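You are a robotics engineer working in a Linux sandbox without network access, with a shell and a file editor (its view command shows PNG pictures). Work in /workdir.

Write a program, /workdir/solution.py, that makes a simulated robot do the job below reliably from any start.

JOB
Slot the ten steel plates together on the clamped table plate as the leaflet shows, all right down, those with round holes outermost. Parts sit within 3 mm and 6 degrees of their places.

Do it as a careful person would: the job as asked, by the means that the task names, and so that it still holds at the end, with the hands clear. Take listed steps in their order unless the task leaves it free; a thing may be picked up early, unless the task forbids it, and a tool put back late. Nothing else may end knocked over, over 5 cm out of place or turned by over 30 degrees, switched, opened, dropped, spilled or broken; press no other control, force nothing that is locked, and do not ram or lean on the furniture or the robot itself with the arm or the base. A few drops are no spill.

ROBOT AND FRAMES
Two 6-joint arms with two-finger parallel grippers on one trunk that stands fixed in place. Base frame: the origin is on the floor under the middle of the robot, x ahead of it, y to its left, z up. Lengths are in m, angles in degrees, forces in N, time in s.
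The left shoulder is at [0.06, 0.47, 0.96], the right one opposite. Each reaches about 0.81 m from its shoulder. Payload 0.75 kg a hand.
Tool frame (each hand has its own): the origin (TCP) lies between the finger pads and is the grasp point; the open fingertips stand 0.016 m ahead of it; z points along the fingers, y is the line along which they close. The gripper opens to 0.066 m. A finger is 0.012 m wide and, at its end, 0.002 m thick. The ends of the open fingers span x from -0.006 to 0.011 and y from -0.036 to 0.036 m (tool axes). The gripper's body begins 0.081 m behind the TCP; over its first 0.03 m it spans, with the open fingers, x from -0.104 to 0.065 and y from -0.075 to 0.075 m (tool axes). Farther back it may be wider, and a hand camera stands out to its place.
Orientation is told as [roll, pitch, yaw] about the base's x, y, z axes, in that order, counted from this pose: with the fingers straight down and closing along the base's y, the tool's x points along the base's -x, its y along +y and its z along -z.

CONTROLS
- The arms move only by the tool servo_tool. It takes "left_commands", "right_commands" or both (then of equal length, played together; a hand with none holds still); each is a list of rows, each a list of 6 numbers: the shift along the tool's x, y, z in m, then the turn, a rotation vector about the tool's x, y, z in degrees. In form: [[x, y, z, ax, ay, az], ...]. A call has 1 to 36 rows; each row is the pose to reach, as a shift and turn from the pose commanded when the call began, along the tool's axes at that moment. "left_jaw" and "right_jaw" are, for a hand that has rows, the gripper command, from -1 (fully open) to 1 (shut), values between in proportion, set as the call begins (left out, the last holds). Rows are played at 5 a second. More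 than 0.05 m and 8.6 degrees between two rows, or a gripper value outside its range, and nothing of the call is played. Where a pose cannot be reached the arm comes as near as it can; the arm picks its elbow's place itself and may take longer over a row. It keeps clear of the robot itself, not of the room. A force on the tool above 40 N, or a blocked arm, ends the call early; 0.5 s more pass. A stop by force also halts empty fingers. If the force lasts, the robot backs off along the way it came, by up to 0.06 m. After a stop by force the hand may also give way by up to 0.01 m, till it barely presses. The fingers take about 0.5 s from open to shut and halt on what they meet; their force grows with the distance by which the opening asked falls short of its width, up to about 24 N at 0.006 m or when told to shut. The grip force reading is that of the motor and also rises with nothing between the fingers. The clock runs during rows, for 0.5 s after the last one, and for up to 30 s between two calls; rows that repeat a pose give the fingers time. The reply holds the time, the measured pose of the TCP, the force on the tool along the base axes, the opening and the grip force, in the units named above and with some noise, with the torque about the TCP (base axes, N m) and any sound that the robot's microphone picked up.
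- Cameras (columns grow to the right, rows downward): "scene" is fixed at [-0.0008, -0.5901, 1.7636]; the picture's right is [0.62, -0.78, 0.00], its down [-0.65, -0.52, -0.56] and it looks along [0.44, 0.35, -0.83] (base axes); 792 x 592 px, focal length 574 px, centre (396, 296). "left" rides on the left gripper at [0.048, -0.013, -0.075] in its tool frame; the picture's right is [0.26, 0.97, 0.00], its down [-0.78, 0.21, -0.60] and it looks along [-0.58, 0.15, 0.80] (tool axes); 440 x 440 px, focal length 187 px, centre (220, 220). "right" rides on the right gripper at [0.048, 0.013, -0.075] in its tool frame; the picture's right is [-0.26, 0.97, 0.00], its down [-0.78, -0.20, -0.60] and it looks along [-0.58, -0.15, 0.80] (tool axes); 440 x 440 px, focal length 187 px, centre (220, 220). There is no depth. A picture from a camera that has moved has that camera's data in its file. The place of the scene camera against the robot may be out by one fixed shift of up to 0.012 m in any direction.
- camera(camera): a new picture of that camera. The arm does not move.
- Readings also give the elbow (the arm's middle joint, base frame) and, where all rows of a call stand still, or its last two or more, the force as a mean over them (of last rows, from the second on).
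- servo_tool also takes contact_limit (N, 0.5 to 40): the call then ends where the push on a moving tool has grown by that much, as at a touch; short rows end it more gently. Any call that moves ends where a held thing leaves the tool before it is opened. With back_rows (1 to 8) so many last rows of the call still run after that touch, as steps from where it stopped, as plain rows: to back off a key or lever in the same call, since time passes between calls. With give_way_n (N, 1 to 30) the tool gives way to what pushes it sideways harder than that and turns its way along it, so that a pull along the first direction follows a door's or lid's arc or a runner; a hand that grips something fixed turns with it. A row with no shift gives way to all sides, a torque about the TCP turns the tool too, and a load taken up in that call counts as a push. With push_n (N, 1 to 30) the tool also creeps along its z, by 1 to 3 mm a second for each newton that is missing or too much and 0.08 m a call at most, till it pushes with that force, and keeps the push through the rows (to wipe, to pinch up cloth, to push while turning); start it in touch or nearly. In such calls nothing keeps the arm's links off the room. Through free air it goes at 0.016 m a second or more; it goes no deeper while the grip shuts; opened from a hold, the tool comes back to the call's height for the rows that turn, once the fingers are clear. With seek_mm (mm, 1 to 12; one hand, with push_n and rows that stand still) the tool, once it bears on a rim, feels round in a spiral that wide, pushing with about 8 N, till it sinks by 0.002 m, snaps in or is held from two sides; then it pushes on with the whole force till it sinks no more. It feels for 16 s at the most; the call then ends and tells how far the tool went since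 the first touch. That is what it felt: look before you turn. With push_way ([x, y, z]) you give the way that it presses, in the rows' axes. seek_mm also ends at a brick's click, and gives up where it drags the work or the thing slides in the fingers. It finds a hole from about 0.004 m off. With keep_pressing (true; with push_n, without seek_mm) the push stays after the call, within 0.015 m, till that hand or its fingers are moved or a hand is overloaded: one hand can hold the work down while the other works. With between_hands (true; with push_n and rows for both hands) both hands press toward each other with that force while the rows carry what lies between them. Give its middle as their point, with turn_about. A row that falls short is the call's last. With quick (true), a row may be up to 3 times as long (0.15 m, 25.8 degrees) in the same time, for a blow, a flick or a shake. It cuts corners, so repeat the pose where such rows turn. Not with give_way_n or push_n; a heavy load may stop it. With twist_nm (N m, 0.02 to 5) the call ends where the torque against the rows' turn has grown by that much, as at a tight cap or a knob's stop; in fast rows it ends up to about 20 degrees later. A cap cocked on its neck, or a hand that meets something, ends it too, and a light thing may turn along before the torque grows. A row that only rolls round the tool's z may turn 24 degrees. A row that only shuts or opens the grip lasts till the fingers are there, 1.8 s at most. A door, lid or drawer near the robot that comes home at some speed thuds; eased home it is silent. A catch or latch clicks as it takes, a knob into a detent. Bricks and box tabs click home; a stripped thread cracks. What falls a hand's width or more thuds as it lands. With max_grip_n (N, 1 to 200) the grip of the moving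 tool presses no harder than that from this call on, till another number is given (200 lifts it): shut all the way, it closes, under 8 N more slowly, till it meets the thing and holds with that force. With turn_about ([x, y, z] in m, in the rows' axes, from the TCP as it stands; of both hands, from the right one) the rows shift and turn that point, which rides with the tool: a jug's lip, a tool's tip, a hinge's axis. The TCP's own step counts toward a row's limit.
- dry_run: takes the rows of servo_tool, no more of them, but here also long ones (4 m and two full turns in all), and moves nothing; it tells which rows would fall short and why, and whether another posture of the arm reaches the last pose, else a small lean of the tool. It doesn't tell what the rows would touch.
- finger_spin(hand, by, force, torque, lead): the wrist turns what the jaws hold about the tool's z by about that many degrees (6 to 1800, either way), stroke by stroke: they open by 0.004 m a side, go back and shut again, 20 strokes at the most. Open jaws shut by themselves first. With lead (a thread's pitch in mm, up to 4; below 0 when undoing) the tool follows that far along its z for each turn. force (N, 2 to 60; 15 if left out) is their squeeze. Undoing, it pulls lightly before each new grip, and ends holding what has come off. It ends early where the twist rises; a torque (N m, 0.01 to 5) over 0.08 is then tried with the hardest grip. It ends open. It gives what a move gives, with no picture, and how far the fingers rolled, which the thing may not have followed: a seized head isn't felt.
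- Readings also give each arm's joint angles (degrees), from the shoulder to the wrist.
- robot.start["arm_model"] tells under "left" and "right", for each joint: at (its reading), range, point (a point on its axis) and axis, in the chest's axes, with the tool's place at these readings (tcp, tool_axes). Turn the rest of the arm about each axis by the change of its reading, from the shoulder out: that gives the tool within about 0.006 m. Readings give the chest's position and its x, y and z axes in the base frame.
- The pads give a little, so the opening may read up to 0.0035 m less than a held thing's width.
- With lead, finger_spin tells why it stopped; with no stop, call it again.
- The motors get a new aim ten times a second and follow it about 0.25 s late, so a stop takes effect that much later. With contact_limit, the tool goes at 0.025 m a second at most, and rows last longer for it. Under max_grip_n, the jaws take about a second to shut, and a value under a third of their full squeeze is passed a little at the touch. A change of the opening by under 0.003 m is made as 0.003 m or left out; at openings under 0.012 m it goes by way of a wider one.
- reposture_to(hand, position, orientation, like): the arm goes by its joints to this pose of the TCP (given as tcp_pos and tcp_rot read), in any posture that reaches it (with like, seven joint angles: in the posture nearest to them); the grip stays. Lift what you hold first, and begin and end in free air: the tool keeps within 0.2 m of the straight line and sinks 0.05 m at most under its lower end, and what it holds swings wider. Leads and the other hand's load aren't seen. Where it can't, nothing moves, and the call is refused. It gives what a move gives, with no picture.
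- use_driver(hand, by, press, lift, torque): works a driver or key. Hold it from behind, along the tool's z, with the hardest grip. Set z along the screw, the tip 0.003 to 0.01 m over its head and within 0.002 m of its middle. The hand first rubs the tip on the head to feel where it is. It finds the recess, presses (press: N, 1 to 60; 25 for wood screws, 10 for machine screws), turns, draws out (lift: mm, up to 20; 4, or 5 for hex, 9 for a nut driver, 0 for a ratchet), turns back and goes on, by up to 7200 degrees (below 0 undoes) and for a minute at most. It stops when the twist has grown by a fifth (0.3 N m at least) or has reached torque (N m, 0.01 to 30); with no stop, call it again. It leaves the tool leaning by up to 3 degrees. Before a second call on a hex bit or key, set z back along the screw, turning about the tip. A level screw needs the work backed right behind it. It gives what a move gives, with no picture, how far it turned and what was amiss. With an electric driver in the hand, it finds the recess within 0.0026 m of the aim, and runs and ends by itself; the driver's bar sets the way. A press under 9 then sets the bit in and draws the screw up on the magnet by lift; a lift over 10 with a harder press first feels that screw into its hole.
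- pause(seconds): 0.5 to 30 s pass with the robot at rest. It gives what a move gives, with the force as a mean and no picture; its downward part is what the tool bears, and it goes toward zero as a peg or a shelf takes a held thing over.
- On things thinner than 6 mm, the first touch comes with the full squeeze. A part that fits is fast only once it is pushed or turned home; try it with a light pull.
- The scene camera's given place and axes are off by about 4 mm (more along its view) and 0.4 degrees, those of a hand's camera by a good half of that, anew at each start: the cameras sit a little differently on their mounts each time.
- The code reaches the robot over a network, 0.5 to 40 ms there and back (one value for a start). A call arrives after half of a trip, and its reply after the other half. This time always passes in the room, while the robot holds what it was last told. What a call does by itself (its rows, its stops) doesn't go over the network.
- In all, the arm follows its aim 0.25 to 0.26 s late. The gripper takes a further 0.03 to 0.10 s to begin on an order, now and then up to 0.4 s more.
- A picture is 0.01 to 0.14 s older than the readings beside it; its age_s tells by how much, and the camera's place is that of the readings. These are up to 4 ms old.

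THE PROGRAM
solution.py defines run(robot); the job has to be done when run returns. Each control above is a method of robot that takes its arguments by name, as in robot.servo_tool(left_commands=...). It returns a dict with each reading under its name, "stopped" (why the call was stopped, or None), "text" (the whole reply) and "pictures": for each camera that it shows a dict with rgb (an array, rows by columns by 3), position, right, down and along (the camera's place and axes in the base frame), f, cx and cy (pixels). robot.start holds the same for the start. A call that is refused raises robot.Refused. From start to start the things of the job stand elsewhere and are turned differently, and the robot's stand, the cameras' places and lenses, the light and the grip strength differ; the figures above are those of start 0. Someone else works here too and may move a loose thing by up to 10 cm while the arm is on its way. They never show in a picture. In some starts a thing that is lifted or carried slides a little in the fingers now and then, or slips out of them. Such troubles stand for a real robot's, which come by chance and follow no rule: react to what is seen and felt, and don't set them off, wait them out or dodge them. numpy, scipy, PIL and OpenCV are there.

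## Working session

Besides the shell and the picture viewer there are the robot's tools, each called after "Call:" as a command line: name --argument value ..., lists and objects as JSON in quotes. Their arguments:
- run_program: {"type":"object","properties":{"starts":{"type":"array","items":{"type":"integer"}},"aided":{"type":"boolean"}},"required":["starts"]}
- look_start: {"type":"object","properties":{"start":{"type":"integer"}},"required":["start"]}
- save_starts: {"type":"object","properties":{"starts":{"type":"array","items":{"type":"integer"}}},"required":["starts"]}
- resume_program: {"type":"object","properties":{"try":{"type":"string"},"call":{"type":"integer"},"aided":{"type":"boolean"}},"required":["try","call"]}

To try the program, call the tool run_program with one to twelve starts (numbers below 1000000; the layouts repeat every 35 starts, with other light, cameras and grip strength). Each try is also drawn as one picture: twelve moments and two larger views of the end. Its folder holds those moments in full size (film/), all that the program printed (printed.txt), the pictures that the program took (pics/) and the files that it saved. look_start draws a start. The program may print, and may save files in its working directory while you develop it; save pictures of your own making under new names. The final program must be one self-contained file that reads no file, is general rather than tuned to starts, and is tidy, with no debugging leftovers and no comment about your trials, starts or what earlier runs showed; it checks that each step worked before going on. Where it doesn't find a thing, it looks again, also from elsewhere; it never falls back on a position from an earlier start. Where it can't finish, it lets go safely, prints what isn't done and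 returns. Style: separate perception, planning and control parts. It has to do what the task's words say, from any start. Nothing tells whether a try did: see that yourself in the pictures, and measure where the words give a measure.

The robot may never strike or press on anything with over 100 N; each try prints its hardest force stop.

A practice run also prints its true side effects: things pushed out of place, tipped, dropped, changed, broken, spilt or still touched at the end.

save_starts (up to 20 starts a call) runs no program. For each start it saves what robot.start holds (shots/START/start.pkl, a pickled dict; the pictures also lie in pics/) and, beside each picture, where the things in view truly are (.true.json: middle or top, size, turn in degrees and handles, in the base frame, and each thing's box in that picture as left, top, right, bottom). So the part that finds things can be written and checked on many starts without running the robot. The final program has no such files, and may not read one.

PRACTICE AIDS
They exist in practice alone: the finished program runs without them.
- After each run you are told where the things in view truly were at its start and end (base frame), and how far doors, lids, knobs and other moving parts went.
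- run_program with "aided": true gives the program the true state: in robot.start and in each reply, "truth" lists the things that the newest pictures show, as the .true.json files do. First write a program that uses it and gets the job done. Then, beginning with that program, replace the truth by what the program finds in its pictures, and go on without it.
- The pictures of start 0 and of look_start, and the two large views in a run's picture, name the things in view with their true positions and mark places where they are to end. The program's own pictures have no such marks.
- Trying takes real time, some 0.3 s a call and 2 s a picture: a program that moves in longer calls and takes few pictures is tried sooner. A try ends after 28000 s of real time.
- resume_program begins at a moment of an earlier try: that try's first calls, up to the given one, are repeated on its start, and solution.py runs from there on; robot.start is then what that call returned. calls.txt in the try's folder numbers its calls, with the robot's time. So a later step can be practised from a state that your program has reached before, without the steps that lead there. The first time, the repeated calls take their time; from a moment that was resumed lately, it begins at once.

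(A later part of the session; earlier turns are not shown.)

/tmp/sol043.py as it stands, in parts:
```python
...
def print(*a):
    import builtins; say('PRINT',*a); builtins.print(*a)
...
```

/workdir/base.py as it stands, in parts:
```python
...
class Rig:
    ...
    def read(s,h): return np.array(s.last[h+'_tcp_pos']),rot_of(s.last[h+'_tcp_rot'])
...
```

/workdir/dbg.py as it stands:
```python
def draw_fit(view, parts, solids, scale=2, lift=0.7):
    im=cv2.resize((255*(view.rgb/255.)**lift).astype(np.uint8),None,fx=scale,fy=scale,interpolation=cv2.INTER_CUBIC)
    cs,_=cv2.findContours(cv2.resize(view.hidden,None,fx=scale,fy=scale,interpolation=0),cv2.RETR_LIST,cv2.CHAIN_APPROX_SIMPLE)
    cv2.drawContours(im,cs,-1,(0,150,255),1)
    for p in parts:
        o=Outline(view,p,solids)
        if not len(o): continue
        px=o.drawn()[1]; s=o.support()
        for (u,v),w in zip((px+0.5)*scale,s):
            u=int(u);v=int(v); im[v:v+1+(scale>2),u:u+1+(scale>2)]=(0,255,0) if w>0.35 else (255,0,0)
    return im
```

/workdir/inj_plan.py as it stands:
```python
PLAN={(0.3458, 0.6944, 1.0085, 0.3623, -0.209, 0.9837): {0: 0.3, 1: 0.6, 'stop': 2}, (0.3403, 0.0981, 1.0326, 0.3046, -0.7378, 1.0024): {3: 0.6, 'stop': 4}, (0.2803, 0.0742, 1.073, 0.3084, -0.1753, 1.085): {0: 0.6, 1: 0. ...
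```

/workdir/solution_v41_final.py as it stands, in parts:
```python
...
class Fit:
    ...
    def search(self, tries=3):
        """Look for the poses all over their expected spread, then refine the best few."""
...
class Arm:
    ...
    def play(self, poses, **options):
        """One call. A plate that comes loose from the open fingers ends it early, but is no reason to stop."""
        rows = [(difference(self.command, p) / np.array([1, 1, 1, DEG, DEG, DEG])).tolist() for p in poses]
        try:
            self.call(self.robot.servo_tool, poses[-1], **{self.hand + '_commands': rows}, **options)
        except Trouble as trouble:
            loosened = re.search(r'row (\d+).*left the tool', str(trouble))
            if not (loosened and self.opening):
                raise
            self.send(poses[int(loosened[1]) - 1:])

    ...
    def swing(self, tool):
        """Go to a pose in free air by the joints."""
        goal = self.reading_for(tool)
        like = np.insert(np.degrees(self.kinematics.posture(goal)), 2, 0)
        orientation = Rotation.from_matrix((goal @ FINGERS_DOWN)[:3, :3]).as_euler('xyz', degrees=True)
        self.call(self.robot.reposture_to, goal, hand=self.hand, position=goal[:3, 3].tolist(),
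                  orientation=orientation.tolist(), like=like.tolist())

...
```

```bash
cd /workdir; cat mont.py; awk '$2>270 && $2<560' runs/048_start215/calls.txt | tr '\n' ';' | sed 's/servo_tool/S/g; s/camera/C/g; s/reposture_to/R/g; s/ s / /g'; echo; ls runs/048_start215/pics | grep png | tr '\n' ' ' | sed 's/.png//g; s/_left/l/g; s/_right/r/g'; cat runs/048_start215/pics/008_left.json
```

```text
import sys
from PIL import Image, ImageDraw
def mont(files,out,cols=2,scale=2,rot=False):
    ims=[]
    for f in files:
        im=Image.open(f).convert('RGB') if isinstance(f,str) else Image.fromarray(f)
        if rot and im.size[0]==im.size[1]: im=im.rotate(180)
        im=im.resize((int(im.size[0]*scale),int(im.size[1]*scale)),Image.BICUBIC)
        if isinstance(f,str): ImageDraw.Draw(im).text((3,3),f.split('/')[-1],fill=(255,0,255))
        ims.append(im)
    w=max(i.size[0] for i in ims); h=max(i.size[1] for i in ims); rows=(len(ims)+cols-1)//cols
    M=Image.new('RGB',(w*cols,h*rows))
    for k,i in enumerate(ims): M.paste(i,((k%cols)*w,(k//cols)*h))
    M.save(out)
if __name__=='__main__':
    mont(sys.argv[4:],sys.argv[1],int(sys.argv[2]),float(sys.argv[3]),True)
147 272.1 S;148 272.1 C;149 274.5 S;150 274.5 C;151 277.0 S;152 277.9 S;153 279.6 S;154 279.6 C;155 281.9 S;156 281.9 C;157 284.3 S;158 284.3 C;159 288.1 S;160 289.8 R;161 289.8 C;162 289.8 C;163 294.1 S;164 294.1 C;165 294.1 C;166 297.6 S;167 298.6 S;168 299.5 S;169 300.4 S;170 301.4 S;171 302.3 S;172 303.2 S;173 304.1 S;174 305.1 S;175 307.0 S;176 307.0 C;177 307.0 C;178 310.2 S;179 312.5 S;180 312.5 C;181 312.5 C;182 317.2 S;183 317.2 C;184 317.2 C;185 321.2 S;186 326.3 S;187 326.3 C;188 326.3 C;189 330.1 S;190 330.1 C;191 330.2 C;192 331.9 C;193 331.9 C;194 333.4 C;195 333.4 C;196 338.2 S;197 339.9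 S;198 341.6 S;199 343.1 R;200 346.4 S;201 348.5 R;202 350.4 S;203 351.7 R;204 353.0 R;205 353.0 C;206 353.0 C;207 356.1 R;208 357.4 R;209 359.2 R;210 359.2 C;211 363.8 R;212 363.8 C;213 369.7 R;214 369.7 C;215 376.1 R;216 376.1 C;217 381.9 R;218 383.7 R;219 383.7 C;220 393.0 R;221 393.0 C;222 405.0 R;223 405.0 C;224 420.0 R;225 420.0 C;226 435.2 R;227 466.5 R;228 467.8 R;229 467.9 C;230 467.9 C;231 469.7 C;232 469.7 C;233 474.0 R;234 475.8 S;235 475.8 C;236 478.9 S;237 478.9 C;238 481.9 S;239 482.8 S;240 483.7 S;241 485.4 S;242 488.0 S;243 488.0 C;244 488.0 C;245 492.3 S;246 492.3 C;247 492.3 C;248 496.6 S;249 498.8 R;250 500.7 S;251 502.0 R;252 504.1 R;253 505.9 S;254 505.9 C;255 508.8 S;256 508.9 C;257 511.8 S;258 512.8 S;259 516.9 S;260 519.0 R;261 520.7 S;262 522.0 R;263 523.4 R;264 523.4 C;265 523.4 C;266 527.0 R;267 528.3 R;268 530.1 R;269 530.1 C;270 535.2 R;271 535.2 C;272 541.9 R;273 541.9 C;274 548.7 R;275 548.7 C;276 555.9 R;277 557.7 R;278 557.7 C;
000l 000r 000_scene 003_scene 008l 011l 014l 017l 021r 024r 027r 030r 035l 038l 041l 044l 046l 056l 057r 059l 060r 091l 092r 096l 097r 099l 100r 105l 107l 114l 116l 118l 122l 123r 125l 126r 137l 138r 142l 143r 145l 146r 148l 150l 160l 161r 164l 165r 167l 168r 172l 175l 179l 181l 183l 187l 188r 190l 191r 203l 204r 207l 208r 210l 211r 215l 216r 218l 219r 220l 221r 222l 223r 234l 235r 240l 242l 244l 247l 250r 252r 255r 257r 263l 264r 265l 266r 269l 271l 277l 278r 281l 282r 289l 291l 300l 301r 305l 307l 309l 312l 315r 317r 320r 322r 327l 328r 329l 330r 333l 335l 339l 340r 342l 343r 351l 353l 361l 362r 366l 368l 371l 373l 376r 378r 381r 383r 387l 388r 389l 390r 396l 398l 406l 407r 411l 413l 415l 417l 421r 423r 425r 427r 432l 433r 434l 435r 438l 440l 444l 445r 447l 448r 455l 457l 466l 467r 471l 473l 475l 477l 480r 482r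 485r 487r 491l 492r 493l 494r 497l 499l 503l 504r 506l 507r 515l 517l {"position": [0.4611, 0.0853, 1.0046], "right": [-0.2386, 0.9683, -0.0729], "down": [0.5431, 0.1953, 0.8167], "along": [0.805, 0.1553, -0.5725], "f": 186.9, "cx": 220.0, "cy": 220.0, "age_s": 0.122}
```

```bash
cd /workdir; P=runs/048_start215/pics; python3 mont.py v/a.png 4 0.9 $P/207_left.png $P/208_right.png $P/210_left.png $P/211_right.png $P/215_left.png $P/216_right.png $P/222_left.png $P/223_right.png $P/234_left.png $P/235_right.png $P/269_left.png $P/271_left.png
```

```text
(no output)
```

View /workdir/v/a.png

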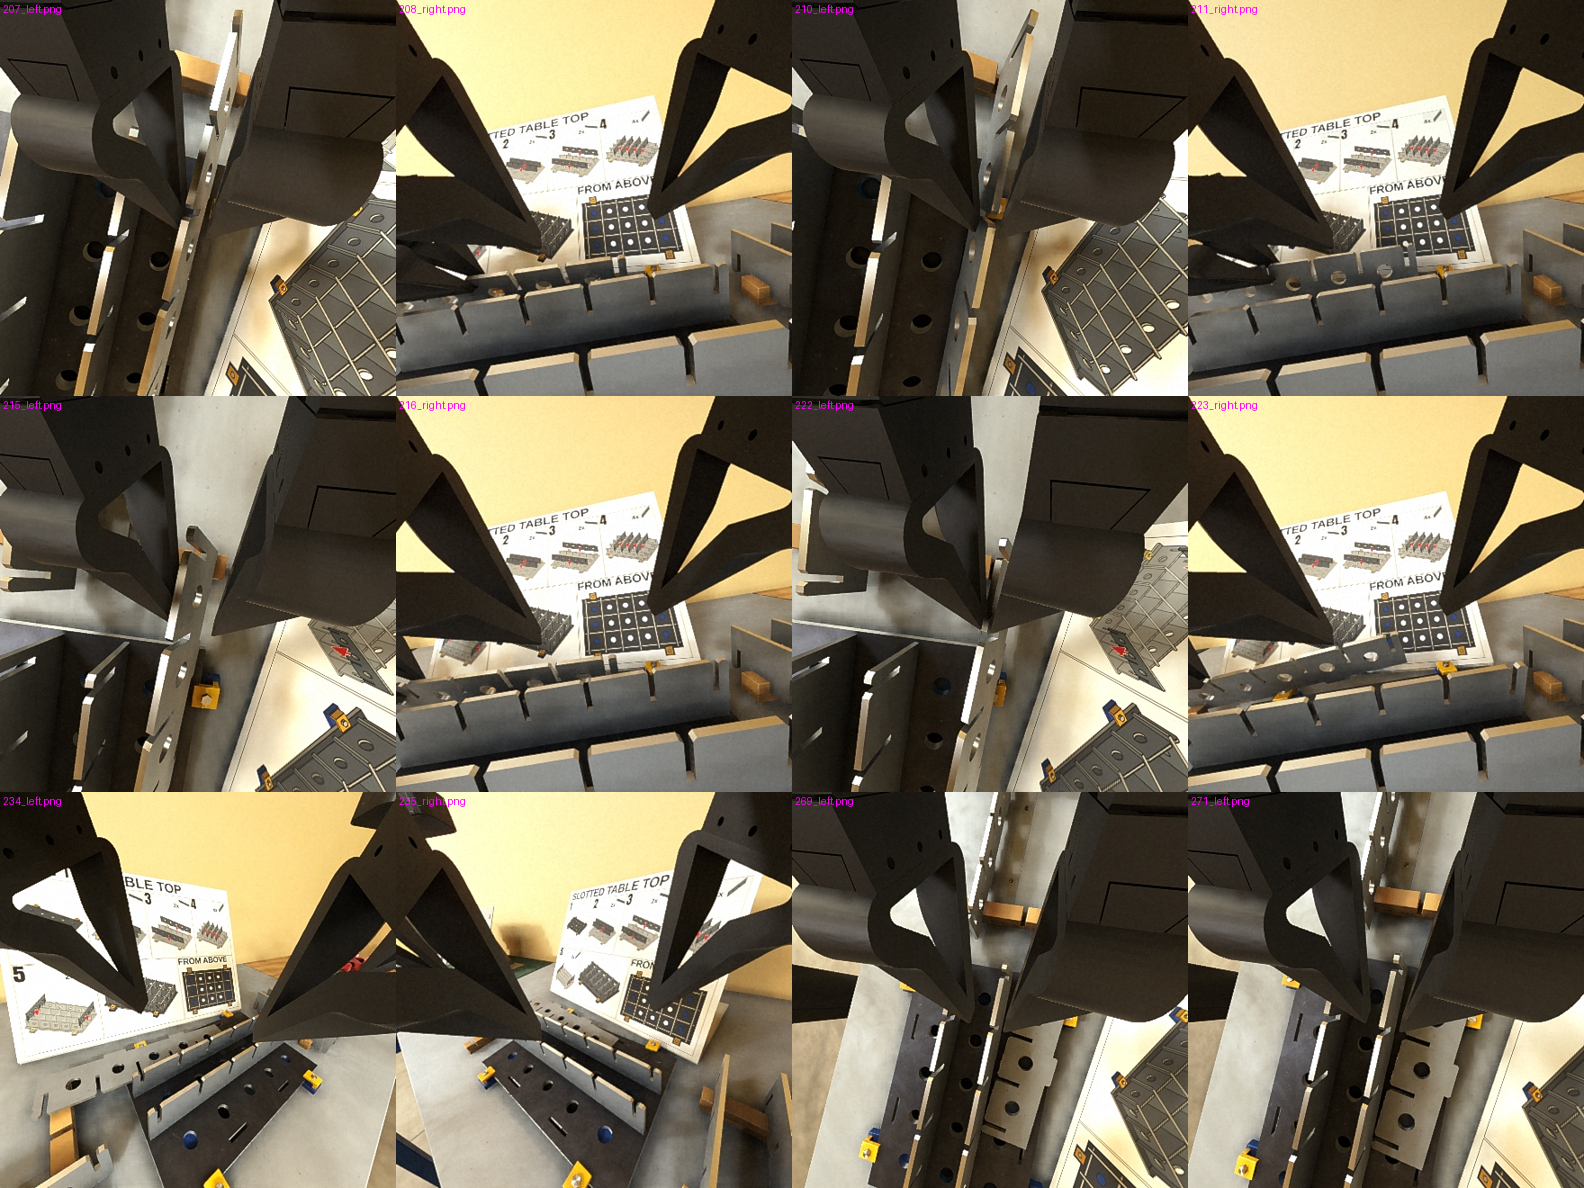

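```bash
cd /workdir; python3 - <<'E'
import glob,re
for f in sorted(glob.glob('runs/03[5-9]_start*/log.txt')+glob.glob('runs/04*_start*/log.txt')):
    L=open(f).read().split('\n')
    for i,l in enumerate(L):
        if l.startswith('> shift_grip'):
            out=[]
            for m in L[i-1:i+40]:
                if m.startswith('> drag_in'): break
                g=re.search(r'off \[([^\]]*)\] tabs (\[\[.*\]\])',m)
                if g: v=g[1].split(); out.append('%s(%s)'%(v[0],v[4]))
                if 'STOPPED' in m: out.append('STOP')
                if m.startswith('> slide_home'): out.append('|')
            print(f.split('/')[1],' '.join(out))
E
```

```text
036_start5 70.6(-1.7) 70.7(-1.7) 70.6(-1.6) | 70.6(-1.7) 5.6(-0.2)
036_start6 70.4(-0.2) 70.2(-0.) 70.6(-0.1) | 70.5(-0.2) 6.8(-0.1)
036_start7 70.6(-0.1) 70.8(-0.2) 70.8(-0.2) | 70.9(-0.3) 7.8(-0.6)
037_start5 69.9(-1.7) 69.9(-1.6) 69.9(-1.6) | 69.9(-1.7) 5.5(0.1)
037_start6 69.5(-0.2) 69.5(-0.2) 69.4(0.1) 69.5(-0.2) | 69.6(-0.2) 7.5(-0.1)
038_start100 70.6(-0.5) 70.6(-0.1) 70.5(-0.1) | 70.7(-0.3) 8.5(-0.3)
038_start101 70.2(-0.2) 70.2(-0.1) 70.3(-0.2) | 70.3(-0.2) 6.7(-0.3)
038_start102 69.7(-0.2) 69.5(-0.2) 69.6(-0.1) | 69.7(-0.3) 69.6(-0.3) 69.7(-0.4) 7.2(-0.)
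038_start103 69.5(-0.2) 69.5(0.1) 69.7(-0.2) | 70.1(-0.1) 7.(0.1)
038_start105 70.3(-0.3) 70.4(-0.2) 70.4(-0.3) 70.3(-0.2) | 70.5(-0.2) 7.7(0.1)
038_start106 69.6(-0.2) 69.6(-0.2) 69.6(-0.1) | 70.2(-1.6) 2.8(-0.2)
038_start107 70.(-0.1) 70.(-0.) 69.9(-0.) | 70.2(-0.1) 9.1(-0.)
038_start108 70.5(-0.2) 70.5(-0.2) 70.5(-0.1) | 70.5(-0.2) 7.6(0.)
038_start109 69.8(-0.2) 69.7(-0.1) 69.7(-0.1) 69.9(-0.1) | 70.(-0.2) 10.(-0.1)
038_start111 71.(-0.2) 70.8(0.) 70.9(-0.2) 71.(-0.2) 70.9(-0.3) | 71.5(-0.3) 71.5(-0.3) 71.5(-0.3) 8.5(-0.)
039_start10 70.1(-0.4) 69.8(-0.2) 69.8(-0.1) | 69.9(-0.2) 6.7(-0.1)
039_start12 70.4(-0.2) 70.5(-0.1) 70.5(-0.1) 70.5(-0.1) | 71.3(-0.3) 7.8(-0.1)
039_start8 70.6(-0.3) 70.8(-0.4) 70.9(-0.4) 70.7(-0.2) | 70.7(-0.3) 9.2(-0.2)
040_start12 70.8(-0.2) 70.9(-0.2) 70.9(-0.1) | 70.9(-0.2) 8.6(0.1)
041_start10 69.5(-0.2) 69.4(-0.1) 69.5(-0.1) 69.3(-0.1) | 69.7(-1.2) 7.7(-0.1)
041_start12 70.2(-0.3) 70.5(-0.3) 70.4(-0.1) | 70.5(-0.2) 7.6(0.1)
041_start14 70.1(-0.2) 70.4(-0.4) 70.1(-0.2) | 70.3(-0.3) 3.2(0.1)
041_start4 70.6(-0.5) 70.1(-0.3) 70.1(-0.2) | 70.2(-0.2) 8.(-0.1)
042_start10 70.(-0.4) 69.6(-0.1) 69.6(-0.1) | 69.7(-0.2) 8.7(-0.1)
042_start17 70.6(-0.3) 70.5(-0.2) 70.4(-0.2) 70.6(-0.2) | 70.7(-0.2) 7.(0.2)
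042_start19 70.1(-2.2) 70.5(-4.7) 70.6(-4.4) 70.8(-4.6) 70.6(-4.5) | 70.7(-4.7)
042_start5 71.3(-2.3) 71.1(-4.5) 70.9(-4.2) 70.9(-4.6) 71.2(-4.7) | 71.9(-5.6) 7.9(-1.1)
043_start10 70.4(-0.3) 70.3(-0.2) 70.1(-0.1) | 70.3(-0.3) 7.(-0.1)
043_start19 70.3(-0.3) 70.1(-0.1) 70.1(-0.) 70.1(-0.1) | 70.2(-0.2) 8.2(-0.2)
043_start25 69.9(-0.3) 69.8(-0.2) 69.9(-0.1) 69.8(-0.1) | 70.(-0.2) 7.7(-0.1)
043_start5 -71.(10.) -71.4(-2.3)
044_start10 70.1(-0.1) 70.(-0.2) 69.9(-0.1) | 70.(-0.2) 7.7(-0.)
044_start13 69.1(-1.8) 68.8(-1.5) 69.(-1.6) | 68.9(-1.6) 9.2(-0.1)
044_start22 70.5(-0.3) 70.5(-0.2) 70.5(-0.2) | 70.6(-0.2) 3.9(0.)
044_start25 69.2(-0.) 69.2(-0.2) 69.1(-0.1) 69.1(-0.1) | 69.5(-0.2) 8.9(-0.)
044_start27 71.1(-0.4) 70.9(-0.2) 71.1(-0.2) | 71.1(-0.2) 9.1(-0.7)
044_start5 70.4(-0.2) 70.3(-0.3) 70.4(-0.2) 70.(-0.1) | 70.7(-0.3) 4.9(0.2)
044_start7 70.3(-0.2) 70.4(-0.2) 70.6(-0.2) 70.3(-0.) | 70.5(-0.2) 6.7(0.)
045_start112 70.3(-0.1) 70.7(-0.2) 70.7(-0.2) | 70.6(-0.3) 9.2(-0.)
045_start113 70.9(-0.2) 70.9(-0.2) 71.(-0.2) | 71.(-0.3) 9.(-0.2)
045_start114 69.8(-0.3) 69.8(-0.3) 69.7(-0.2) 69.8(-0.2) 69.7(-0.2) | 69.8(-0.3) 7.1(-0.1)
045_start115 70.3(-0.3) 70.1(-0.1) 70.3(-0.2) | 70.3(-0.3) 7.8(-0.7)
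045_start116 69.2(-0.2) 69.2(-0.1) 69.2(-0.1) | 69.5(-0.2) 11.6(0.1)
045_start117 69.9(-0.2) 69.8(-0.1) 70.(0.) | 70.(-0.1) 70.1(-0.1) 69.9(-0.1) 7.7(-0.6)
045_start118 70.7(-0.3) 70.8(-0.4) 70.7(-0.2) | 70.8(-0.8) 8.7(-0.1)
045_start119 71.1(-0.2) 71.(-0.2) 71.(-0.1) | 71.6(-0.7) 9.5(-0.1)
045_start120 69.4(-0.3) 69.3(-0.2) 69.4(-0.2) | 69.5(-0.3) 6.4(-0.1)
045_start121 71.2(-0.4) 70.9(-0.2) 71.(-0.2) | 71.(-0.1) 8.(-0.1)
045_start122 70.4(-0.3) 70.2(-0.2) 70.3(-0.2) | 70.4(-0.3) 9.4(-0.1)
045_start27 70.4(-0.3) 70.3(-0.3) 70.2(-0.1) | 70.4(-0.2) 8.1(0.1)
046_start10 70.9(-0.3) 70.7(-0.2) 70.7(-0.2) | 70.8(-0.2) 10.8(-0.2)
046_start16 69.9(-0.2) 70.1(-0.3) 70.(-0.3) | 70.1(-0.3) 8.6(-0.4)
046_start22 69.7(-4.8) 69.7(-4.4) 69.8(-4.5) 68.3(-0.6)
046_start27 70.3(-0.5) 69.8(-0.1) 70.3(-0.2) | 70.6(-0.3) 6.3(0.2)
046_start7 71.2(-3.7) 71.2(-3.6) 72.1(-3.5) | 72.1(-3.8) 8.9(-1.)
```

```bash
cd /workdir; cat off.py | head -40; awk '/> shift_grip/{f=1} f{print; n++} n>42{exit}' runs/045_start112/log.txt | grep -v surprise | cut -c1-210; grep -B22 "> shift_grip" runs/045_start112/log.txt | grep -v surprise | cut -c1-210
```

```text
import pickle,sys
src=''.join(open('src/%s.py'%n).read() for n in 'a_head b_track c_arm d_sight e_plan f_job g_main'.split())
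exec(src)
np.set_printoptions(suppress=True,linewidth=200,precision=2)
class Fake:
    def __init__(s,n): s.start=pickle.load(open('shots/%d/start.pkl'%n,'rb'))
exec(open('dbg.py').read())
TRUE=[((x,0.31,0.748),90,LONG,h) for x,h in zip((0.502,0.554,0.606,0.658),(0,1,1,0))]+[((0.58,-0.185-0.046*k,0.748),0,SHORT,int(k in (2,4))) for k in range(6)]
class Replay:
    def __init__(s,d): s.start,s.calls=pickle.load(open(d+'/replay.pkl','rb')); s.k=0
    def camera(s,camera):
        p=dict(s.calls[s.k][2]['pictures'][camera]); p['rgb']=cv2.imdecode(p['rgb'],1); return dict(pictures={camera:p})
> shift_grip c155
> let_go c155
> stand_up c156
   go l [-1.1  0.1 -0.5  0.   0.2 -0.2] q [25. 67. 35. 30. 51. 94.] F [-4.8, 0.8, 1.7] w 0.013
      plate moved [ 0.4  0.5 -0.6  0.6 -0.2  0.1] sup [0.65 0.56] off [70.7  4.7  5.4  0.6 -0.2  0.1] tabs [[6.7, -0.8], [6.8, -0.4]] ERR [ 0.5 -0.4 -0.6] yaw 0.1 tilt 0.6/0
   go l [-1.   0.6 -2.9  0.2  0.2 -0.1] q [17. 67. 35. 34. 64. 92.] F [-9.5, 2.9, -0.4] w 0.02
      plate moved [ 0.  -0.1 -0.7  0.1 -0.2  0.2] sup [0.52 0.62] off [70.7  4.7  5.3  0.1 -0.2  0.3] tabs [[6.5, -0.9], [6.9, -0.5]] ERR [ 0.3 -0.3 -0.7] yaw 0.3 tilt 0.2/0
> close_on c163
> slide_home c164
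      plate moved [-0.2  0.3 -0.  -0.8  0.1 -0.2] sup [0.64 0.64] off [70.6  3.3  5.8 -9.4 -0.3 -0.3] tabs [[4.6, -0.7], [4.0, -0.1]] ERR [ 0.1 -0.5 -0.5] yaw -0.3 tilt 9.4/9
   go l [-1.3 -0.6 -0.2 -0.2  0.2 -0.2] q [17. 67. 36. 35. 63. 91.] F [15.1, -4.1, 4.9] w 0.0039
   go l [ 0.9  3.5 -0.8 -0.2  0.   0.3] q [19. 67. 36. 34. 60. 92.] F [18.1, -3.7, 4.6] w 0.0039
   go l [0.3 3.9 1.1 0.4 0.4 0.2] q [21. 67. 37. 32. 57. 93.] F [-10.7, 6.0, 1.4] w 0.0038
   go l [-0.   3.7 -0.8  0.2  0.2 -0.3] q [24. 66. 38. 32. 52. 92.] F [9.9, -2.5, 1.0] w 0.0039
      plate moved [ 0.2  0.3  1.  -0.7  0.2 -0.3] sup [0.67 0.67] off [  9.2   1.8   5.6 -17.1  -0.   -0.3] tabs [[2.2, -0.8], [1.6, -0.6]] ERR [-0.3  0.2 -0.4] yaw -0.3 tilt 17.1/17
> drag_in c172
> creep c172
     nudge [ 0.5  7.6  0.2 -0.1  0.9  0.1] F [17.2, -3.8, 5.1]
     nudge [ 0.8  6.4  0.3 -0.   0.8  0.1] F [17.6, -2.9, 5.4]
     nudge [ 0.1  4.   0.3  0.4  0.4 -0. ] F [16.1, -3.4, 6.1]
     nudge [-0.1  2.5  0.8  0.4  0.6 -0. ] F [4.1, 3.9, 5.7]
     nudge [-1.6 -1.  -1.5  0.3  0.  -0. ] F [17.3, -3.5, 2.4]
> creep c177
   go l [ 0.1 -0.7 -0.3 -0.4 -0.2  0.2] q [25. 66. 40. 33. 48. 92.] F [20.4, -9.2, 3.8] w 0.0038
      plate moved [ 0.1  0.3 -0.5 -1.5 -0.2 -0.5] sup [0.66 0.65] off [ -0.4   0.9   2.4 -19.9   0.    0.1] tabs [[0.6, -3.9], [0.8, -3.9]] ERR [ 0.7 -0.4 -0.9] yaw 0.1 tilt 19.9/20
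> let_go c180
> stand_up c181
   go l [-1.5  1.3 -3.3  0.1  0.4 -0. ] q [24. 66. 41. 36. 45. 85.] F [-7.5, 3.5, 2.0] w 0.0127
      plate moved [-0.7  0.2 -0.1 -0.   0.2  0. ] sup [0.71 0.56] off [-0.7  0.2 -0.1 -0.   0.2  0. ] tabs [[2.2, -5.9], [2.3, -6.2]] ERR [-0.2 -0.6 -0.1] yaw 0.0 tilt 0.2/0
> withdraw c184
   go l [ 0.4  0.8  2.8 -0.1 -0.2  0.2] q [24. 61. 42. 35. 48. 88.] F [19.6, -8.4, -4.4] w 0.0168
> straighten c185
   go l [-0.2  0.2 -1.   0.1  0.1 -0.1] q [24. 58. 39. 32. 53. 92.] F [-3.2, 1.6, -5.6] w 0.0168
=== plate [0.55 0.31 0.74] to [0.5  0.01 0.75] call 189
> reach_for c189
   go l [-0.4  0.4 -0.1  0.2 -0.1 -0.2] q [ 4. 40. 80. 36. 64. 75.] F [3.4, 0.0, 3.5] w 0.0197
   go l [ 1.4  1.3 -1.8  0.2  0.1 -0.1] q [ 3. 48. 56. 32. 78. 84.] F [-2.1, 0.4, -9.3] w 0.0039
#37 c136 GLANCE [ 1.6 -0.   0.9 -0.   1.   0.3] sup 0.66
   go l [-0.4 -1.1  0.9 -0.2 -0.1 -0.2] q [ 26.  58.  37.  25.  56. 100.] F [-17.0, 8.6, -2.0] w 0.0039
      plate moved [ 0.7 -0.2  0.  -0.2 -0.2  0. ] sup [0.67 0.58] off [ 69.2   0.3  86.  -20.4  -0.1  -0.1] tabs [[0.2, 79.6], [-0.0, 79.8]] ERR [ 1.   0.2 -0.4] yaw -0.1 tilt 20.4/20
> set_down c140
   go l [ 1.  -0.2  1.4 -0.4 -0.1  0.1] q [26. 67. 31. 27. 56. 99.] F [-22.9, 10.6, -1.4] w 0.0039
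      plate moved [-0.1 -0.1 -0.3 -0.3 -0.2  0.1] sup [0.7  0.61] off [ 69.7  -0.9  24.  -17.3   0.2   0.3] tabs [[-0.9, 17.9], [-0.5, 17.4]] ERR [ 0.3 -0.2  0. ] yaw 0.2 tilt 17.3/17
   go l [-1.  -0.7 -1.6 -0.2  0.   0.1] q [26. 67. 34. 28. 55. 98.] F [11.7, -4.8, -4.3] w 0.0039
> creep c144
     nudge [-0.9 -0.8 -1.6 -0.2  0.2  0.1] F [5.5, -3.2, -3.0]
     nudge [-1.1  0.1 -1.1  0.2  0.2 -0.1] F [-16.9, 8.4, -3.3]
     nudge [ 0.3 -1.   3.9 -0.  -0.3 -0.3] F [5.7, -1.7, -2.9]
     nudge [ 0.9 -0.4  2.5 -0.2 -0.3 -0.3] F [2.0, -0.9, -2.5]
     nudge [ 0.7 -0.1  0.6 -0.2 -0.3 -0.1] F [10.9, -4.6, -2.2]
     nudge [0.6 0.5 0.1 0.  0.1 0.1] F [8.7, -5.5, -3.2]
     nudge [ 0.5  0.5  0.1  0.  -0.   0.1] F [11.0, -4.8, -3.0]
     nudge [ 0.5  0.5  0.1  0.  -0.   0.1] F [10.4, -4.0, -4.0]
   go l [ 0.2  0.4  0.2 -0.1  0.2 -0.1] q [26. 67. 35. 28. 54. 97.] F [-3.4, 2.2, -0.9] w 0.0039
      plate moved [-0.3 -0.  -0.6 -0.4 -0.   0.1] sup [0.66 0.61] off [ 70.3   6.    6.  -16.5  -0.1  -0.1] tabs [[6.3, -0.4], [6.2, -0.2]] ERR [ 0.7 -0.8 -0.9] yaw -0.1 tilt 16.5/16
> shift_grip c155
```

```bash
cd /workdir; cat plan.py; cat inj7.py; awk '$2>330 && $2<620' runs/048_start212/calls.txt | tr '\n' ';' | sed 's/servo_tool/S/g; s/camera/C/g; s/reposture_to/R/g; s/ s / /g'
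```

```text
import pickle,sys
P=eval(sys.argv[1]); out={}
for n,c in P.items():
    s=pickle.load(open('shots/%d/start.pkl'%n,'rb')); out[tuple(s['left_tcp_pos'])+tuple(s['right_tcp_pos'])]=c
open('inj_plan.py','w').write('PLAN=%r\n'%out); print(out)
# injected drops over the table; the case is chosen by the start's tcps (see PLAN): n:(height,across,tilt)
ONCE={}
def case(h):
    return min(PLAN.items(),key=lambda e:np.linalg.norm(np.array(e[0])-np.r_[h.sight.robot.start['left_tcp_pos'],h.sight.robot.start['right_tcp_pos']]))[1]
def drop(h):
    say('INJECT drop',h.place[:3,3],tilt_of(h.place)); h.arm.set_jaw(0.013); h.arm.set_jaw(0); raise Trouble('injected drop')
_sd=Hand.set_down
def sd(h,spot,across,bend):
    n=len(h.sight.slotted); c=case(h)
    if isinstance(c.get(n),tuple) and n not in ONCE:
        ONCE[n]=1; h.descend(lambda t: perched(spot,t,c[n][1],c[n][0]),c[n][2],bend); drop(h)
    _sd(h,spot,across,bend)
Hand.set_down=sd
_pl=Hand.pass_level
def pl(h,place,level,tol):
    n=len(h.sight.slotted); c=case(h)
    if isinstance(c.get(n),tuple) and n not in ONCE:
        ONCE[n]=1; p=shift(z=h.sight.table.world[2,3]+c[n][0]-place[2,3],y=c[n][1])@righted(place); h.bring(in_reach(h.arm,p,h.grip,c[n][2])); drop(h)
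    _pl(h,place,level,tol)
Hand.pass_level=pl
_open=Job.open_seats.fget
Job.open_seats=property(lambda j: _open(j) if len(j.done)<case(j.hands[0])['stop'] else [])
_cl=Hand.check_lift
def cl(h,start):
    _cl(h,start); n=len(h.sight.slotted); c=case(h)
    if isinstance(c.get(n),int) and n not in ONCE and not h.plate.parked:
        ONCE[n]=1; w=c[n]*side_to(h.arm,start); say('INJECT topple',n,c[n]); plate=h.plate
        base=shift(z=0.030)@h.origin@shift(y=w*0.007)
        if plate.length==LONG and not h.arm.can_raise(h.loads()): h.steer(tilting(h.arm,base@shift(y=w*0.001,z=0.004)),touching=True)
        else: h.bring(in_reach(h.arm,base@turn('x',-w*7),h.grip),speed=0.03,touching=True)
        say('   tilt',tilt_of(h.place))
        h.sight.update_hands(); plate.attach(None); h.plate=None; h.arm.set_jaw(OPEN); h.arm.loads=[]
        h.rise(plate.world,0.05,speed=0.08)
        raise Trouble('injected drop')
Hand.check_lift=cl
_ca=Hand.carry
def ca(h,place,*a):
    n=len(h.sight.slotted); c=case(h)
    if isinstance(c.get(n),float) and n not in ONCE and h.span==THICK:
        ONCE[n]=1; _ca(h,between(h.origin,place,c[n]),*[x*c[n] for x in a[:1]]); drop(h)
    _ca(h,place,*a)
Hand.carry=ca
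185 331.4 R;186 333.4 S;187 336.6 S;188 336.6 C;189 339.2 S;190 339.2 C;191 341.7 S;192 343.5 S;193 343.5 C;194 345.8 S;195 345.9 C;196 348.3 S;197 348.4 C;198 352.7 S;199 354.4 R;200 354.4 C;201 354.4 C;202 359.2 S;203 360.9 S;204 362.6 R;205 365.6 S;206 367.8 R;207 370.1 S;208 371.4 R;209 372.8 R;210 372.8 C;211 372.8 C;212 376.6 R;213 377.9 R;214 379.7 R;215 379.7 C;216 384.1 R;217 384.1 C;218 389.9 R;219 389.9 C;220 396.4 R;221 396.4 C;222 401.9 R;223 403.5 R;224 403.6 C;225 412.7 R;226 412.7 C;227 424.7 R;228 424.8 C;229 437.0 R;230 468.3 R;231 469.6 R;232 469.6 C;233 469.6 C;234 471.4 C;235 471.5 C;236 474.8 R;237 476.1 R;238 478.1 R;239 479.9 S;240 479.9 C;241 482.7 S;242 482.7 C;243 485.6 S;244 487.4 S;245 487.5 C;246 490.0 S;247 492.2 S;248 494.1 S;249 496.1 S;250 499.5 S;251 501.4 S;252 503.4 S;253 505.3 S;254 508.7 S;255 508.7 C;256 511.1 S;257 515.5 S;258 517.2 S;259 519.2 R;260 521.3 S;261 522.7 R;262 523.9 R;263 524.0 C;264 524.0 C;265 527.2 R;266 528.5 R;267 530.3 R;268 530.3 C;269 534.6 R;270 534.6 C;271 539.7 R;272 539.8 C;273 545.0 R;274 545.1 C;275 550.0 R;276 551.7 R;277 551.7 C;278 561.3 R;279 561.4 C;280 573.5 R;281 573.5 C;282 586.3 R;283 617.6 R;284 618.9 R;285 618.9 C;286 619.0 C;
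```

View /workdir/runs/048_start212/film.png

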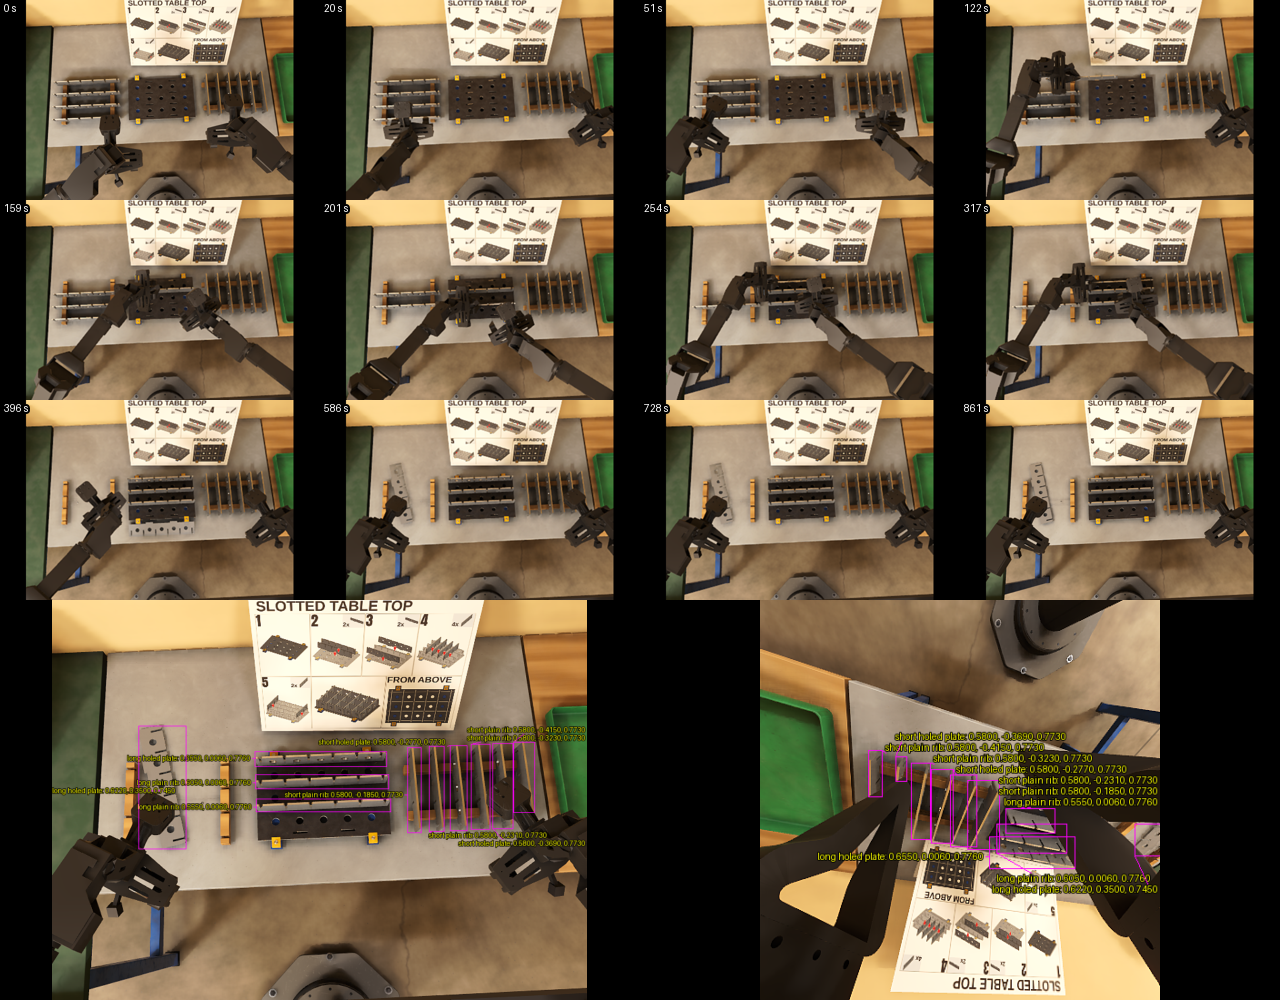

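```bash
cd /workdir; python3 - <<'E'
import glob,re
for f in sorted(glob.glob('runs/0[34]*_start*/log.txt')):
    L=[l for l in open(f).read().split('\n') if 'surprise' not in l]
    for i,l in enumerate(L):
        if l.startswith('> pick_up'):
            src=[m for m in L[:i] if m.startswith('===')][-1][10:27]
            res='?';w=[];dz=None;err=''
            for k,m in enumerate(L[i+1:i+70]):
                if m.startswith('> close_on') and dz is None: dz=re.search(r'\[([^\]]*)\]',L[i+k])[1].split()[2]+' F'+re.search(r'F \[[^\]]*, ([^\]]*)\]',L[i+k])[1]
                if 'GLANCE' in m: w.append(re.search(r'\[([^\]]*)\]',m)[1].split()[3:])
                if 'PRINT' in m: res=m[20:120].replace('the left arm was stopped: stopped in',''); break
                if m.startswith('> take_over'): res='OK'; break
                if m.startswith('> '): last=m
            print(f.split('/')[1],src,dz,w[1:2],last[2:12],res)
E
```

```text
033_start49 [0.6  0.31 0.76]  -1.3 F2.4 [['-0.', '0.', '0.1']] close_on c OK
034_start2 [0.5  0.31 0.76]  None [] reach_for   since  row 6 (left hand): the force on the tool passed its limi
034_start2 [0.5  0.31 0.76]  None [] reach_for   since  row 6 (left hand): the force on the tool passed its limi
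034_start2 [0.5  0.31 0.76]  None [] reach_for  ce  row 6 (left hand): the force on the tool passed its limit at
034_start3 [0.48 0.3  0.73]  None [] reach_for   since the plate is not where it was
034_start3 [0.48 0.33 0.73]  9.2 F32.7 [] close_on c  since  row 1 (left hand): the force on the tool passed its limi
034_start3 [0.47 0.33 0.73]  9.6 F34.6 [] close_on c ce  row 1 (left hand): the force on the tool passed its limit at
036_start3 [0.48 0.31 0.73]  0. F21.4 [['0.2', '-0.', '0.1']] turn_over  ce a move of the left arm was refused: it found no way there; nothing moved
036_start3 [0.48 0.31 0.73]  -0.1 F20.5 [['0.2', '0.1', '0.2']] turn_over  ce a move of the left arm was refused: it found no way there; nothing moved
036_start3 [0.48 0.31 0.73]  0. F20.0 [['0.2', '0.1', '0.2']] turn_over  ce a move of the left arm was refused: it found no way there; nothing moved
036_start5 [0.62 0.31 0.76]  -3.5 F1.5 [] carry c263  since the left arm does not reach that far
036_start5 [0.61 0.31 0.76]  -0. F1.1 [] carry c316  since the left arm does not reach that far
036_start5 [0.61 0.31 0.76]  0. F2.5 [] carry c369  since the left arm does not reach that far
036_start5 [0.61 0.31 0.76]  -0. F2.9 [] carry c422 ce the left arm does not reach that far
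036_start6 [0.61 0.31 0.76]  -2.6 F2.3 [['1.1', '-0.1', '0.1']] turn_over  ce a move of the left arm was refused: it found no way there; nothing moved
036_start6 [0.61 0.31 0.76]  -0.5 F-3.9 [['-0.4', '0.', '0.3']] turn_over  ce a move of the left arm was refused: it found no way there; nothing moved
036_start6 [0.61 0.31 0.76]  -0.4 F3.1 [['-0.7', '0.1', '0.2']] turn_over  ce a move of the left arm was refused: it found no way there; nothing moved
036_start6 [0.61 0.31 0.76]  -0.5 F1.5 [['-0.6', '0.', '0.2']] turn_over  ce a move of the left arm was refused: it found no way there; nothing moved
036_start7 [0.55 0.3  0.76]  0. F3.6 [['-0.4', '0.', '0.4']] turn_over  ce a move of the left arm was refused: it found no way there; nothing moved
036_start7 [0.55 0.31 0.76]  0. F3.6 [['-0.', '0.', '0.1']] turn_over  ce a move of the left arm was refused: it found no way there; nothing moved
036_start7 [0.55 0.31 0.76]  0. F2.7 [['0.', '-0.', '0.1']] turn_over  ce a move of the left arm was refused: it found no way there; nothing moved
036_start7 [ 0.57 -0.27  0.7 0. F2.7 [['-0.4', '0.', '-0.1']] close_on c OK
037_start3 [0.48 0.31 0.73]  8.6 F19.2 [['0.', '0.1', '0.4']] turn_over   since  row 17 (left hand): the held thing left the tool; the co
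037_start3 [0.6  0.01 0.74]  None [] turn_over   since a fallen plate is hemmed in or out of reach
037_start3 [0.6  0.   0.74]  None [] turn_over  ce a fallen plate is hemmed in or out of reach
037_start5 [0.62 0.31 0.76]  1.5 F2.9 [['-0.4', '0.1', '0.1']] close_on c OK
037_start6 [0.61 0.31 0.76]  0.6 F2.8 [['0.4', '0.', '0.1']] close_on c OK
038_start104 [ 0.61 -0.    0.7 None [] close_on c  since a fallen plate is hemmed in or out of reach
038_start104 [0.6  0.01 0.75]  None [] close_on c  since a fallen plate is hemmed in or out of reach
038_start104 [0.6  0.01 0.75]  None [] close_on c  since a fallen plate is hemmed in or out of reach
038_start104 [0.6  0.01 0.75]  None [] close_on c ce a fallen plate is hemmed in or out of reach
038_start105 [0.55 0.31 0.76]  0.7 F3.4 [['0.1', '0.', '-0.']] close_on c OK
038_start110 [0.56 0.01 0.74]  None [] close_on c  since a fallen plate is hemmed in or out of reach
039_start1 [ 0.59 -0.02  0.7 2.9 F5.0 [] carry c105  since the right arm does not reach that far
039_start1 [ 0.53 -0.08  0.7 3.4 F8.0 [] carry c156  since the right arm does not reach that far
039_start1 [ 0.53 -0.08  0.7 2.9 F7.0 [] carry c208 ce the right arm does not reach that far
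039_start2 [ 0.58 -0.02  0.7 4.2 F6.7 [] carry c105  since the right arm does not reach that far
039_start2 [ 0.53 -0.07  0.7 4.1 F6.7 [] carry c157  since the right arm does not reach that far
039_start2 [ 0.53 -0.07  0.7 4.2 F7.4 [['0.6', '-0.1', '-0.']] turn_over  ce a move of the left arm was refused: it found no way there; nothing moved
039_start4 [0.53 0.01 0.75]  2.2 F6.7 [] carry c170  since the left arm does not reach that far
039_start4 [0.52 0.08 0.75]  2.7 F7.9 [] carry c222  since the left arm does not reach that far
039_start4 [0.52 0.08 0.76]  3.6 F10.6 [] carry c274 ce the left arm does not reach that far
039_start8 [ 0.6  -0.    0.7 1.8 F5.0 [['-0.5', '-0.1', '0.1']] turn_over  ce the right arm was stopped: stopped in row 4 (right hand): the force on the tool passed its limit 
040_start1 [0.58 0.02 0.75]  0.7 F3.3 [['-0.4', '0.', '0.2']] close_on c OK
040_start1 [ 0.54 -0.02  0.7 3.2 F8.4 [['-0.', '0.', '0.']] turn_over  ce the right arm does not reach that far
040_start1 [ 0.53 -0.09  0.7 2.9 F8.7 [['0.2', '-0.', '-0.2']] close_on c OK
040_start10 [0.54 0.   0.75]  3.9 F14.6 [['-1.', '0.1', '0.2']] turn_over  ce the left arm does not reach that far
040_start10 [0.52 0.09 0.75]  3.9 F11.4 [['-1.1', '0.2', '0.2']] turn_over  ce the left arm does not reach that far
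040_start10 [0.52 0.09 0.75]  4. F14.2 [['-0.4', '0.2', '0.3']] close_on c OK
040_start2 [0.58 0.02 0.75]  -0.1 F6.2 [['-0.6', '0.1', '0.2']] close_on c OK
040_start2 [ 0.51 -0.08  0.7 4.8 F6.4 [] carry c330  since the right arm was stopped: stopped in row 8 (right hand): the held thing left the tool; the c
040_start2 [ 0.48 -0.08  0.7 4.9 F9.7 [['-0.4', '0.1', '-0.3']] turn_over  ce the right arm does not reach that far
040_start4 [0.52 0.   0.75]  3. F7.7 [] carry c164  since  row 6 (left hand): the held thing left the tool; the com
040_start4 [0.51 0.09 0.76]  3.6 F9.0 [['1.8', '0.1', '0.2']] turn_over  ce the left arm does not reach that far
040_start4 [0.49 0.07 0.75]  2.6 F6.8 [] close_on c ce the left hand did not get hold of the plate
040_start8 [ 0.59 -0.    0.7 0.9 F6.3 [['-0.1', '0.1', '-0.']] turn_over  ce the right arm does not reach that far
040_start8 [ 0.52 -0.08  0.7 1.5 F3.5 [['-0.3', '0.1', '-0.1']] turn_over  ce the right arm does not reach that far
040_start8 [ 0.52 -0.08  0.7 0.6 F8.0 [['0.2', '0.', '-0.1']] turn_over  ce the right arm does not reach that far
041_start1 [ 0.58 -0.    0.7 2.6 F5.3 [['-0.', '-0.1', '0.']] close_on c OK
041_start1 [ 0.54 -0.03  0.7 2.6 F6.4 [['-0.1', '-0.2', '-0.3']] close_on c OK
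041_start10 [ 0.57 -0.02  0.7 5.1 F9.2 [['0.', '-0.4', '0.2']] close_on c OK
041_start17 [0.6  0.   0.75]  0.4 F-3.2 [['-3.', '0.1', '0.']] close_on c OK
041_start2 [ 0.57 -0.    0.7 3.6 F10.6 [['0.4', '-0.1', '0.1']] close_on c OK
041_start2 [ 0.55 -0.    0.7 4.1 F8.7 [['0.4', '-0.', '0.1']] close_on c OK
041_start4 [ 0.52 -0.    0.7 2.1 F3.0 [['-1.2', '-0.1', '-0.1']] close_on c OK
041_start4 [0.49 0.01 0.75]  8.1 F10.0 [['-1.', '0.', '-0.']] close_on c OK
042_start1 [ 0.58 -0.    0.7 2.6 F6.2 [['-0.2', '-0.1', '0.']] close_on c OK
042_start2 [ 0.59 -0.04  0.7 4. F8.4 [['0.2', '-0.1', '-0.2']] close_on c OK
042_start2 [0.54 0.02 0.75]  2. F2.8 [['-0.9', '0.1', '1.5']] close_on c OK
043_start1 [ 0.55 -0.    0.7 3.4 F3.4 [['0.1', '-0.1', '0.1']] close_on c OK
043_start25 [ 0.58 -0.43  0.7 None [] reach_for   since the right arm was stopped: stopped in row 8 (right hand): the force on the tool passed its li
043_start25 [ 0.58 -0.43  0.7 None [] reach_for   since the right arm was stopped: stopped in row 8 (right hand): the force on the tool passed its li
043_start25 [ 0.58 -0.43  0.7 None [] reach_for   since the right arm was stopped: stopped in row 8 (right hand): the force on the tool passed its li
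043_start25 [ 0.58 -0.43  0.7 None [] reach_for   since the right arm was stopped: stopped in row 8 (right hand): the force on the tool passed its li
043_start25 [ 0.58 -0.43  0.7 None [] reach_for  ce the right arm was stopped: stopped in row 8 (right hand): the force on the tool passed its limit 
043_start5 [0.66 0.08 0.75]  -1.6 F3.3 [] carry c186  since  row 4 (left hand): the force on the tool passed its limi
043_start5 [0.65 0.27 0.76]  0.3 F1.7 [['-0.5', '0.', '-0.1']] close_on c OK
044_start13 [0.65 0.31 0.76]  10.6 F-0.7 [['-0.1', '0.', '-0.']] close_on c OK
044_start22 [0.49 0.31 0.75]  -0.8 F2.9 [['-0.5', '-0.1', '-0.2']] close_on c OK
044_start27 [ 0.6  -0.    0.7 5.1 F8.5 [['-0.4', '-0.1', '0.1']] turn_over  ce the right arm was stopped: stopped in row 6 (right hand): the force on the tool passed its limit 
044_start27 [ 0.5  -0.05  0.7 8.2 F-0.4 [] carry c179  since the right arm was stopped: stopped in row 8 (right hand): the held thing left the tool; the c
044_start27 [ 0.51 -0.04  0.7 -1.2 F3.9 [['-0.2', '0.2', '5.3']] close_on c OK
044_start5 [0.66 0.07 0.75]  -1.8 F1.7 [['0.4', '-0.1', '0.1']] close_on c OK
044_start7 [0.49 0.31 0.74]  9.1 F23.5 [] close_on c  since  row 1 (left hand): the force on the tool passed its limi
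044_start7 [0.49 0.31 0.74]  9.1 F25.2 [['0.2', '0.1', '0.2']] close_on c OK
045_start118 [0.55 0.02 0.75]  2.1 F6.9 [['-0.8', '-0.', '-0.2']] close_on c OK
046_start10 [0.52 0.13 0.75]  2.9 F13.3 [['-0.1', '-0.1', '0.']] close_on c OK
046_start13 [0.46 0.16 0.74]  9.5 F15.4 [['0.', '0.', '0.2']] turn_over   since  row 21 (left hand): the held thing left the tool; the co
046_start22 [0.63 0.23 0.75]  6.7 F17.5 [] close_on c  since the left hand did not get hold of the plate
046_start22 [0.65 0.23 0.75]  5.1 F10.9 [] close_on c  since  row 1 (left hand): the force on the tool passed its limi
046_start25 [0.66 0.14 0.73]  -0.7 F-5.4 [] carry c253  since  row 4 (left hand): the force on the tool passed its limi
046_start25 [0.65 0.28 0.73]  4.8 F2.7 [['-0.6', '0.1', '0.1']] close_on c OK
```

```bash
cd /workdir; ls runs/048_start212/pics | grep png | tr '\n' ' ' | sed 's/.png//g; s/_left/l/g; s/_right/r/g' | cut -c300-620
```

```text
 168r 170l 171r 175l 176r 178l 179r 184l 185r 205l 206r 209l 210r 212l 213r 218l 220l 223l 225l 227l 231l 232r 242l 243r 247l 249l 251l 254l 257r 259r 262r 267l 268r 269l 270r 275l 277l 280l 291l 300l 301r 305l 307l 309l 311l 315r 317r 319r 325l 326r 327l 328r 333l 334r 338l 340l 342l 344l 348r 350r 352r 357l 358r 359l 
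```

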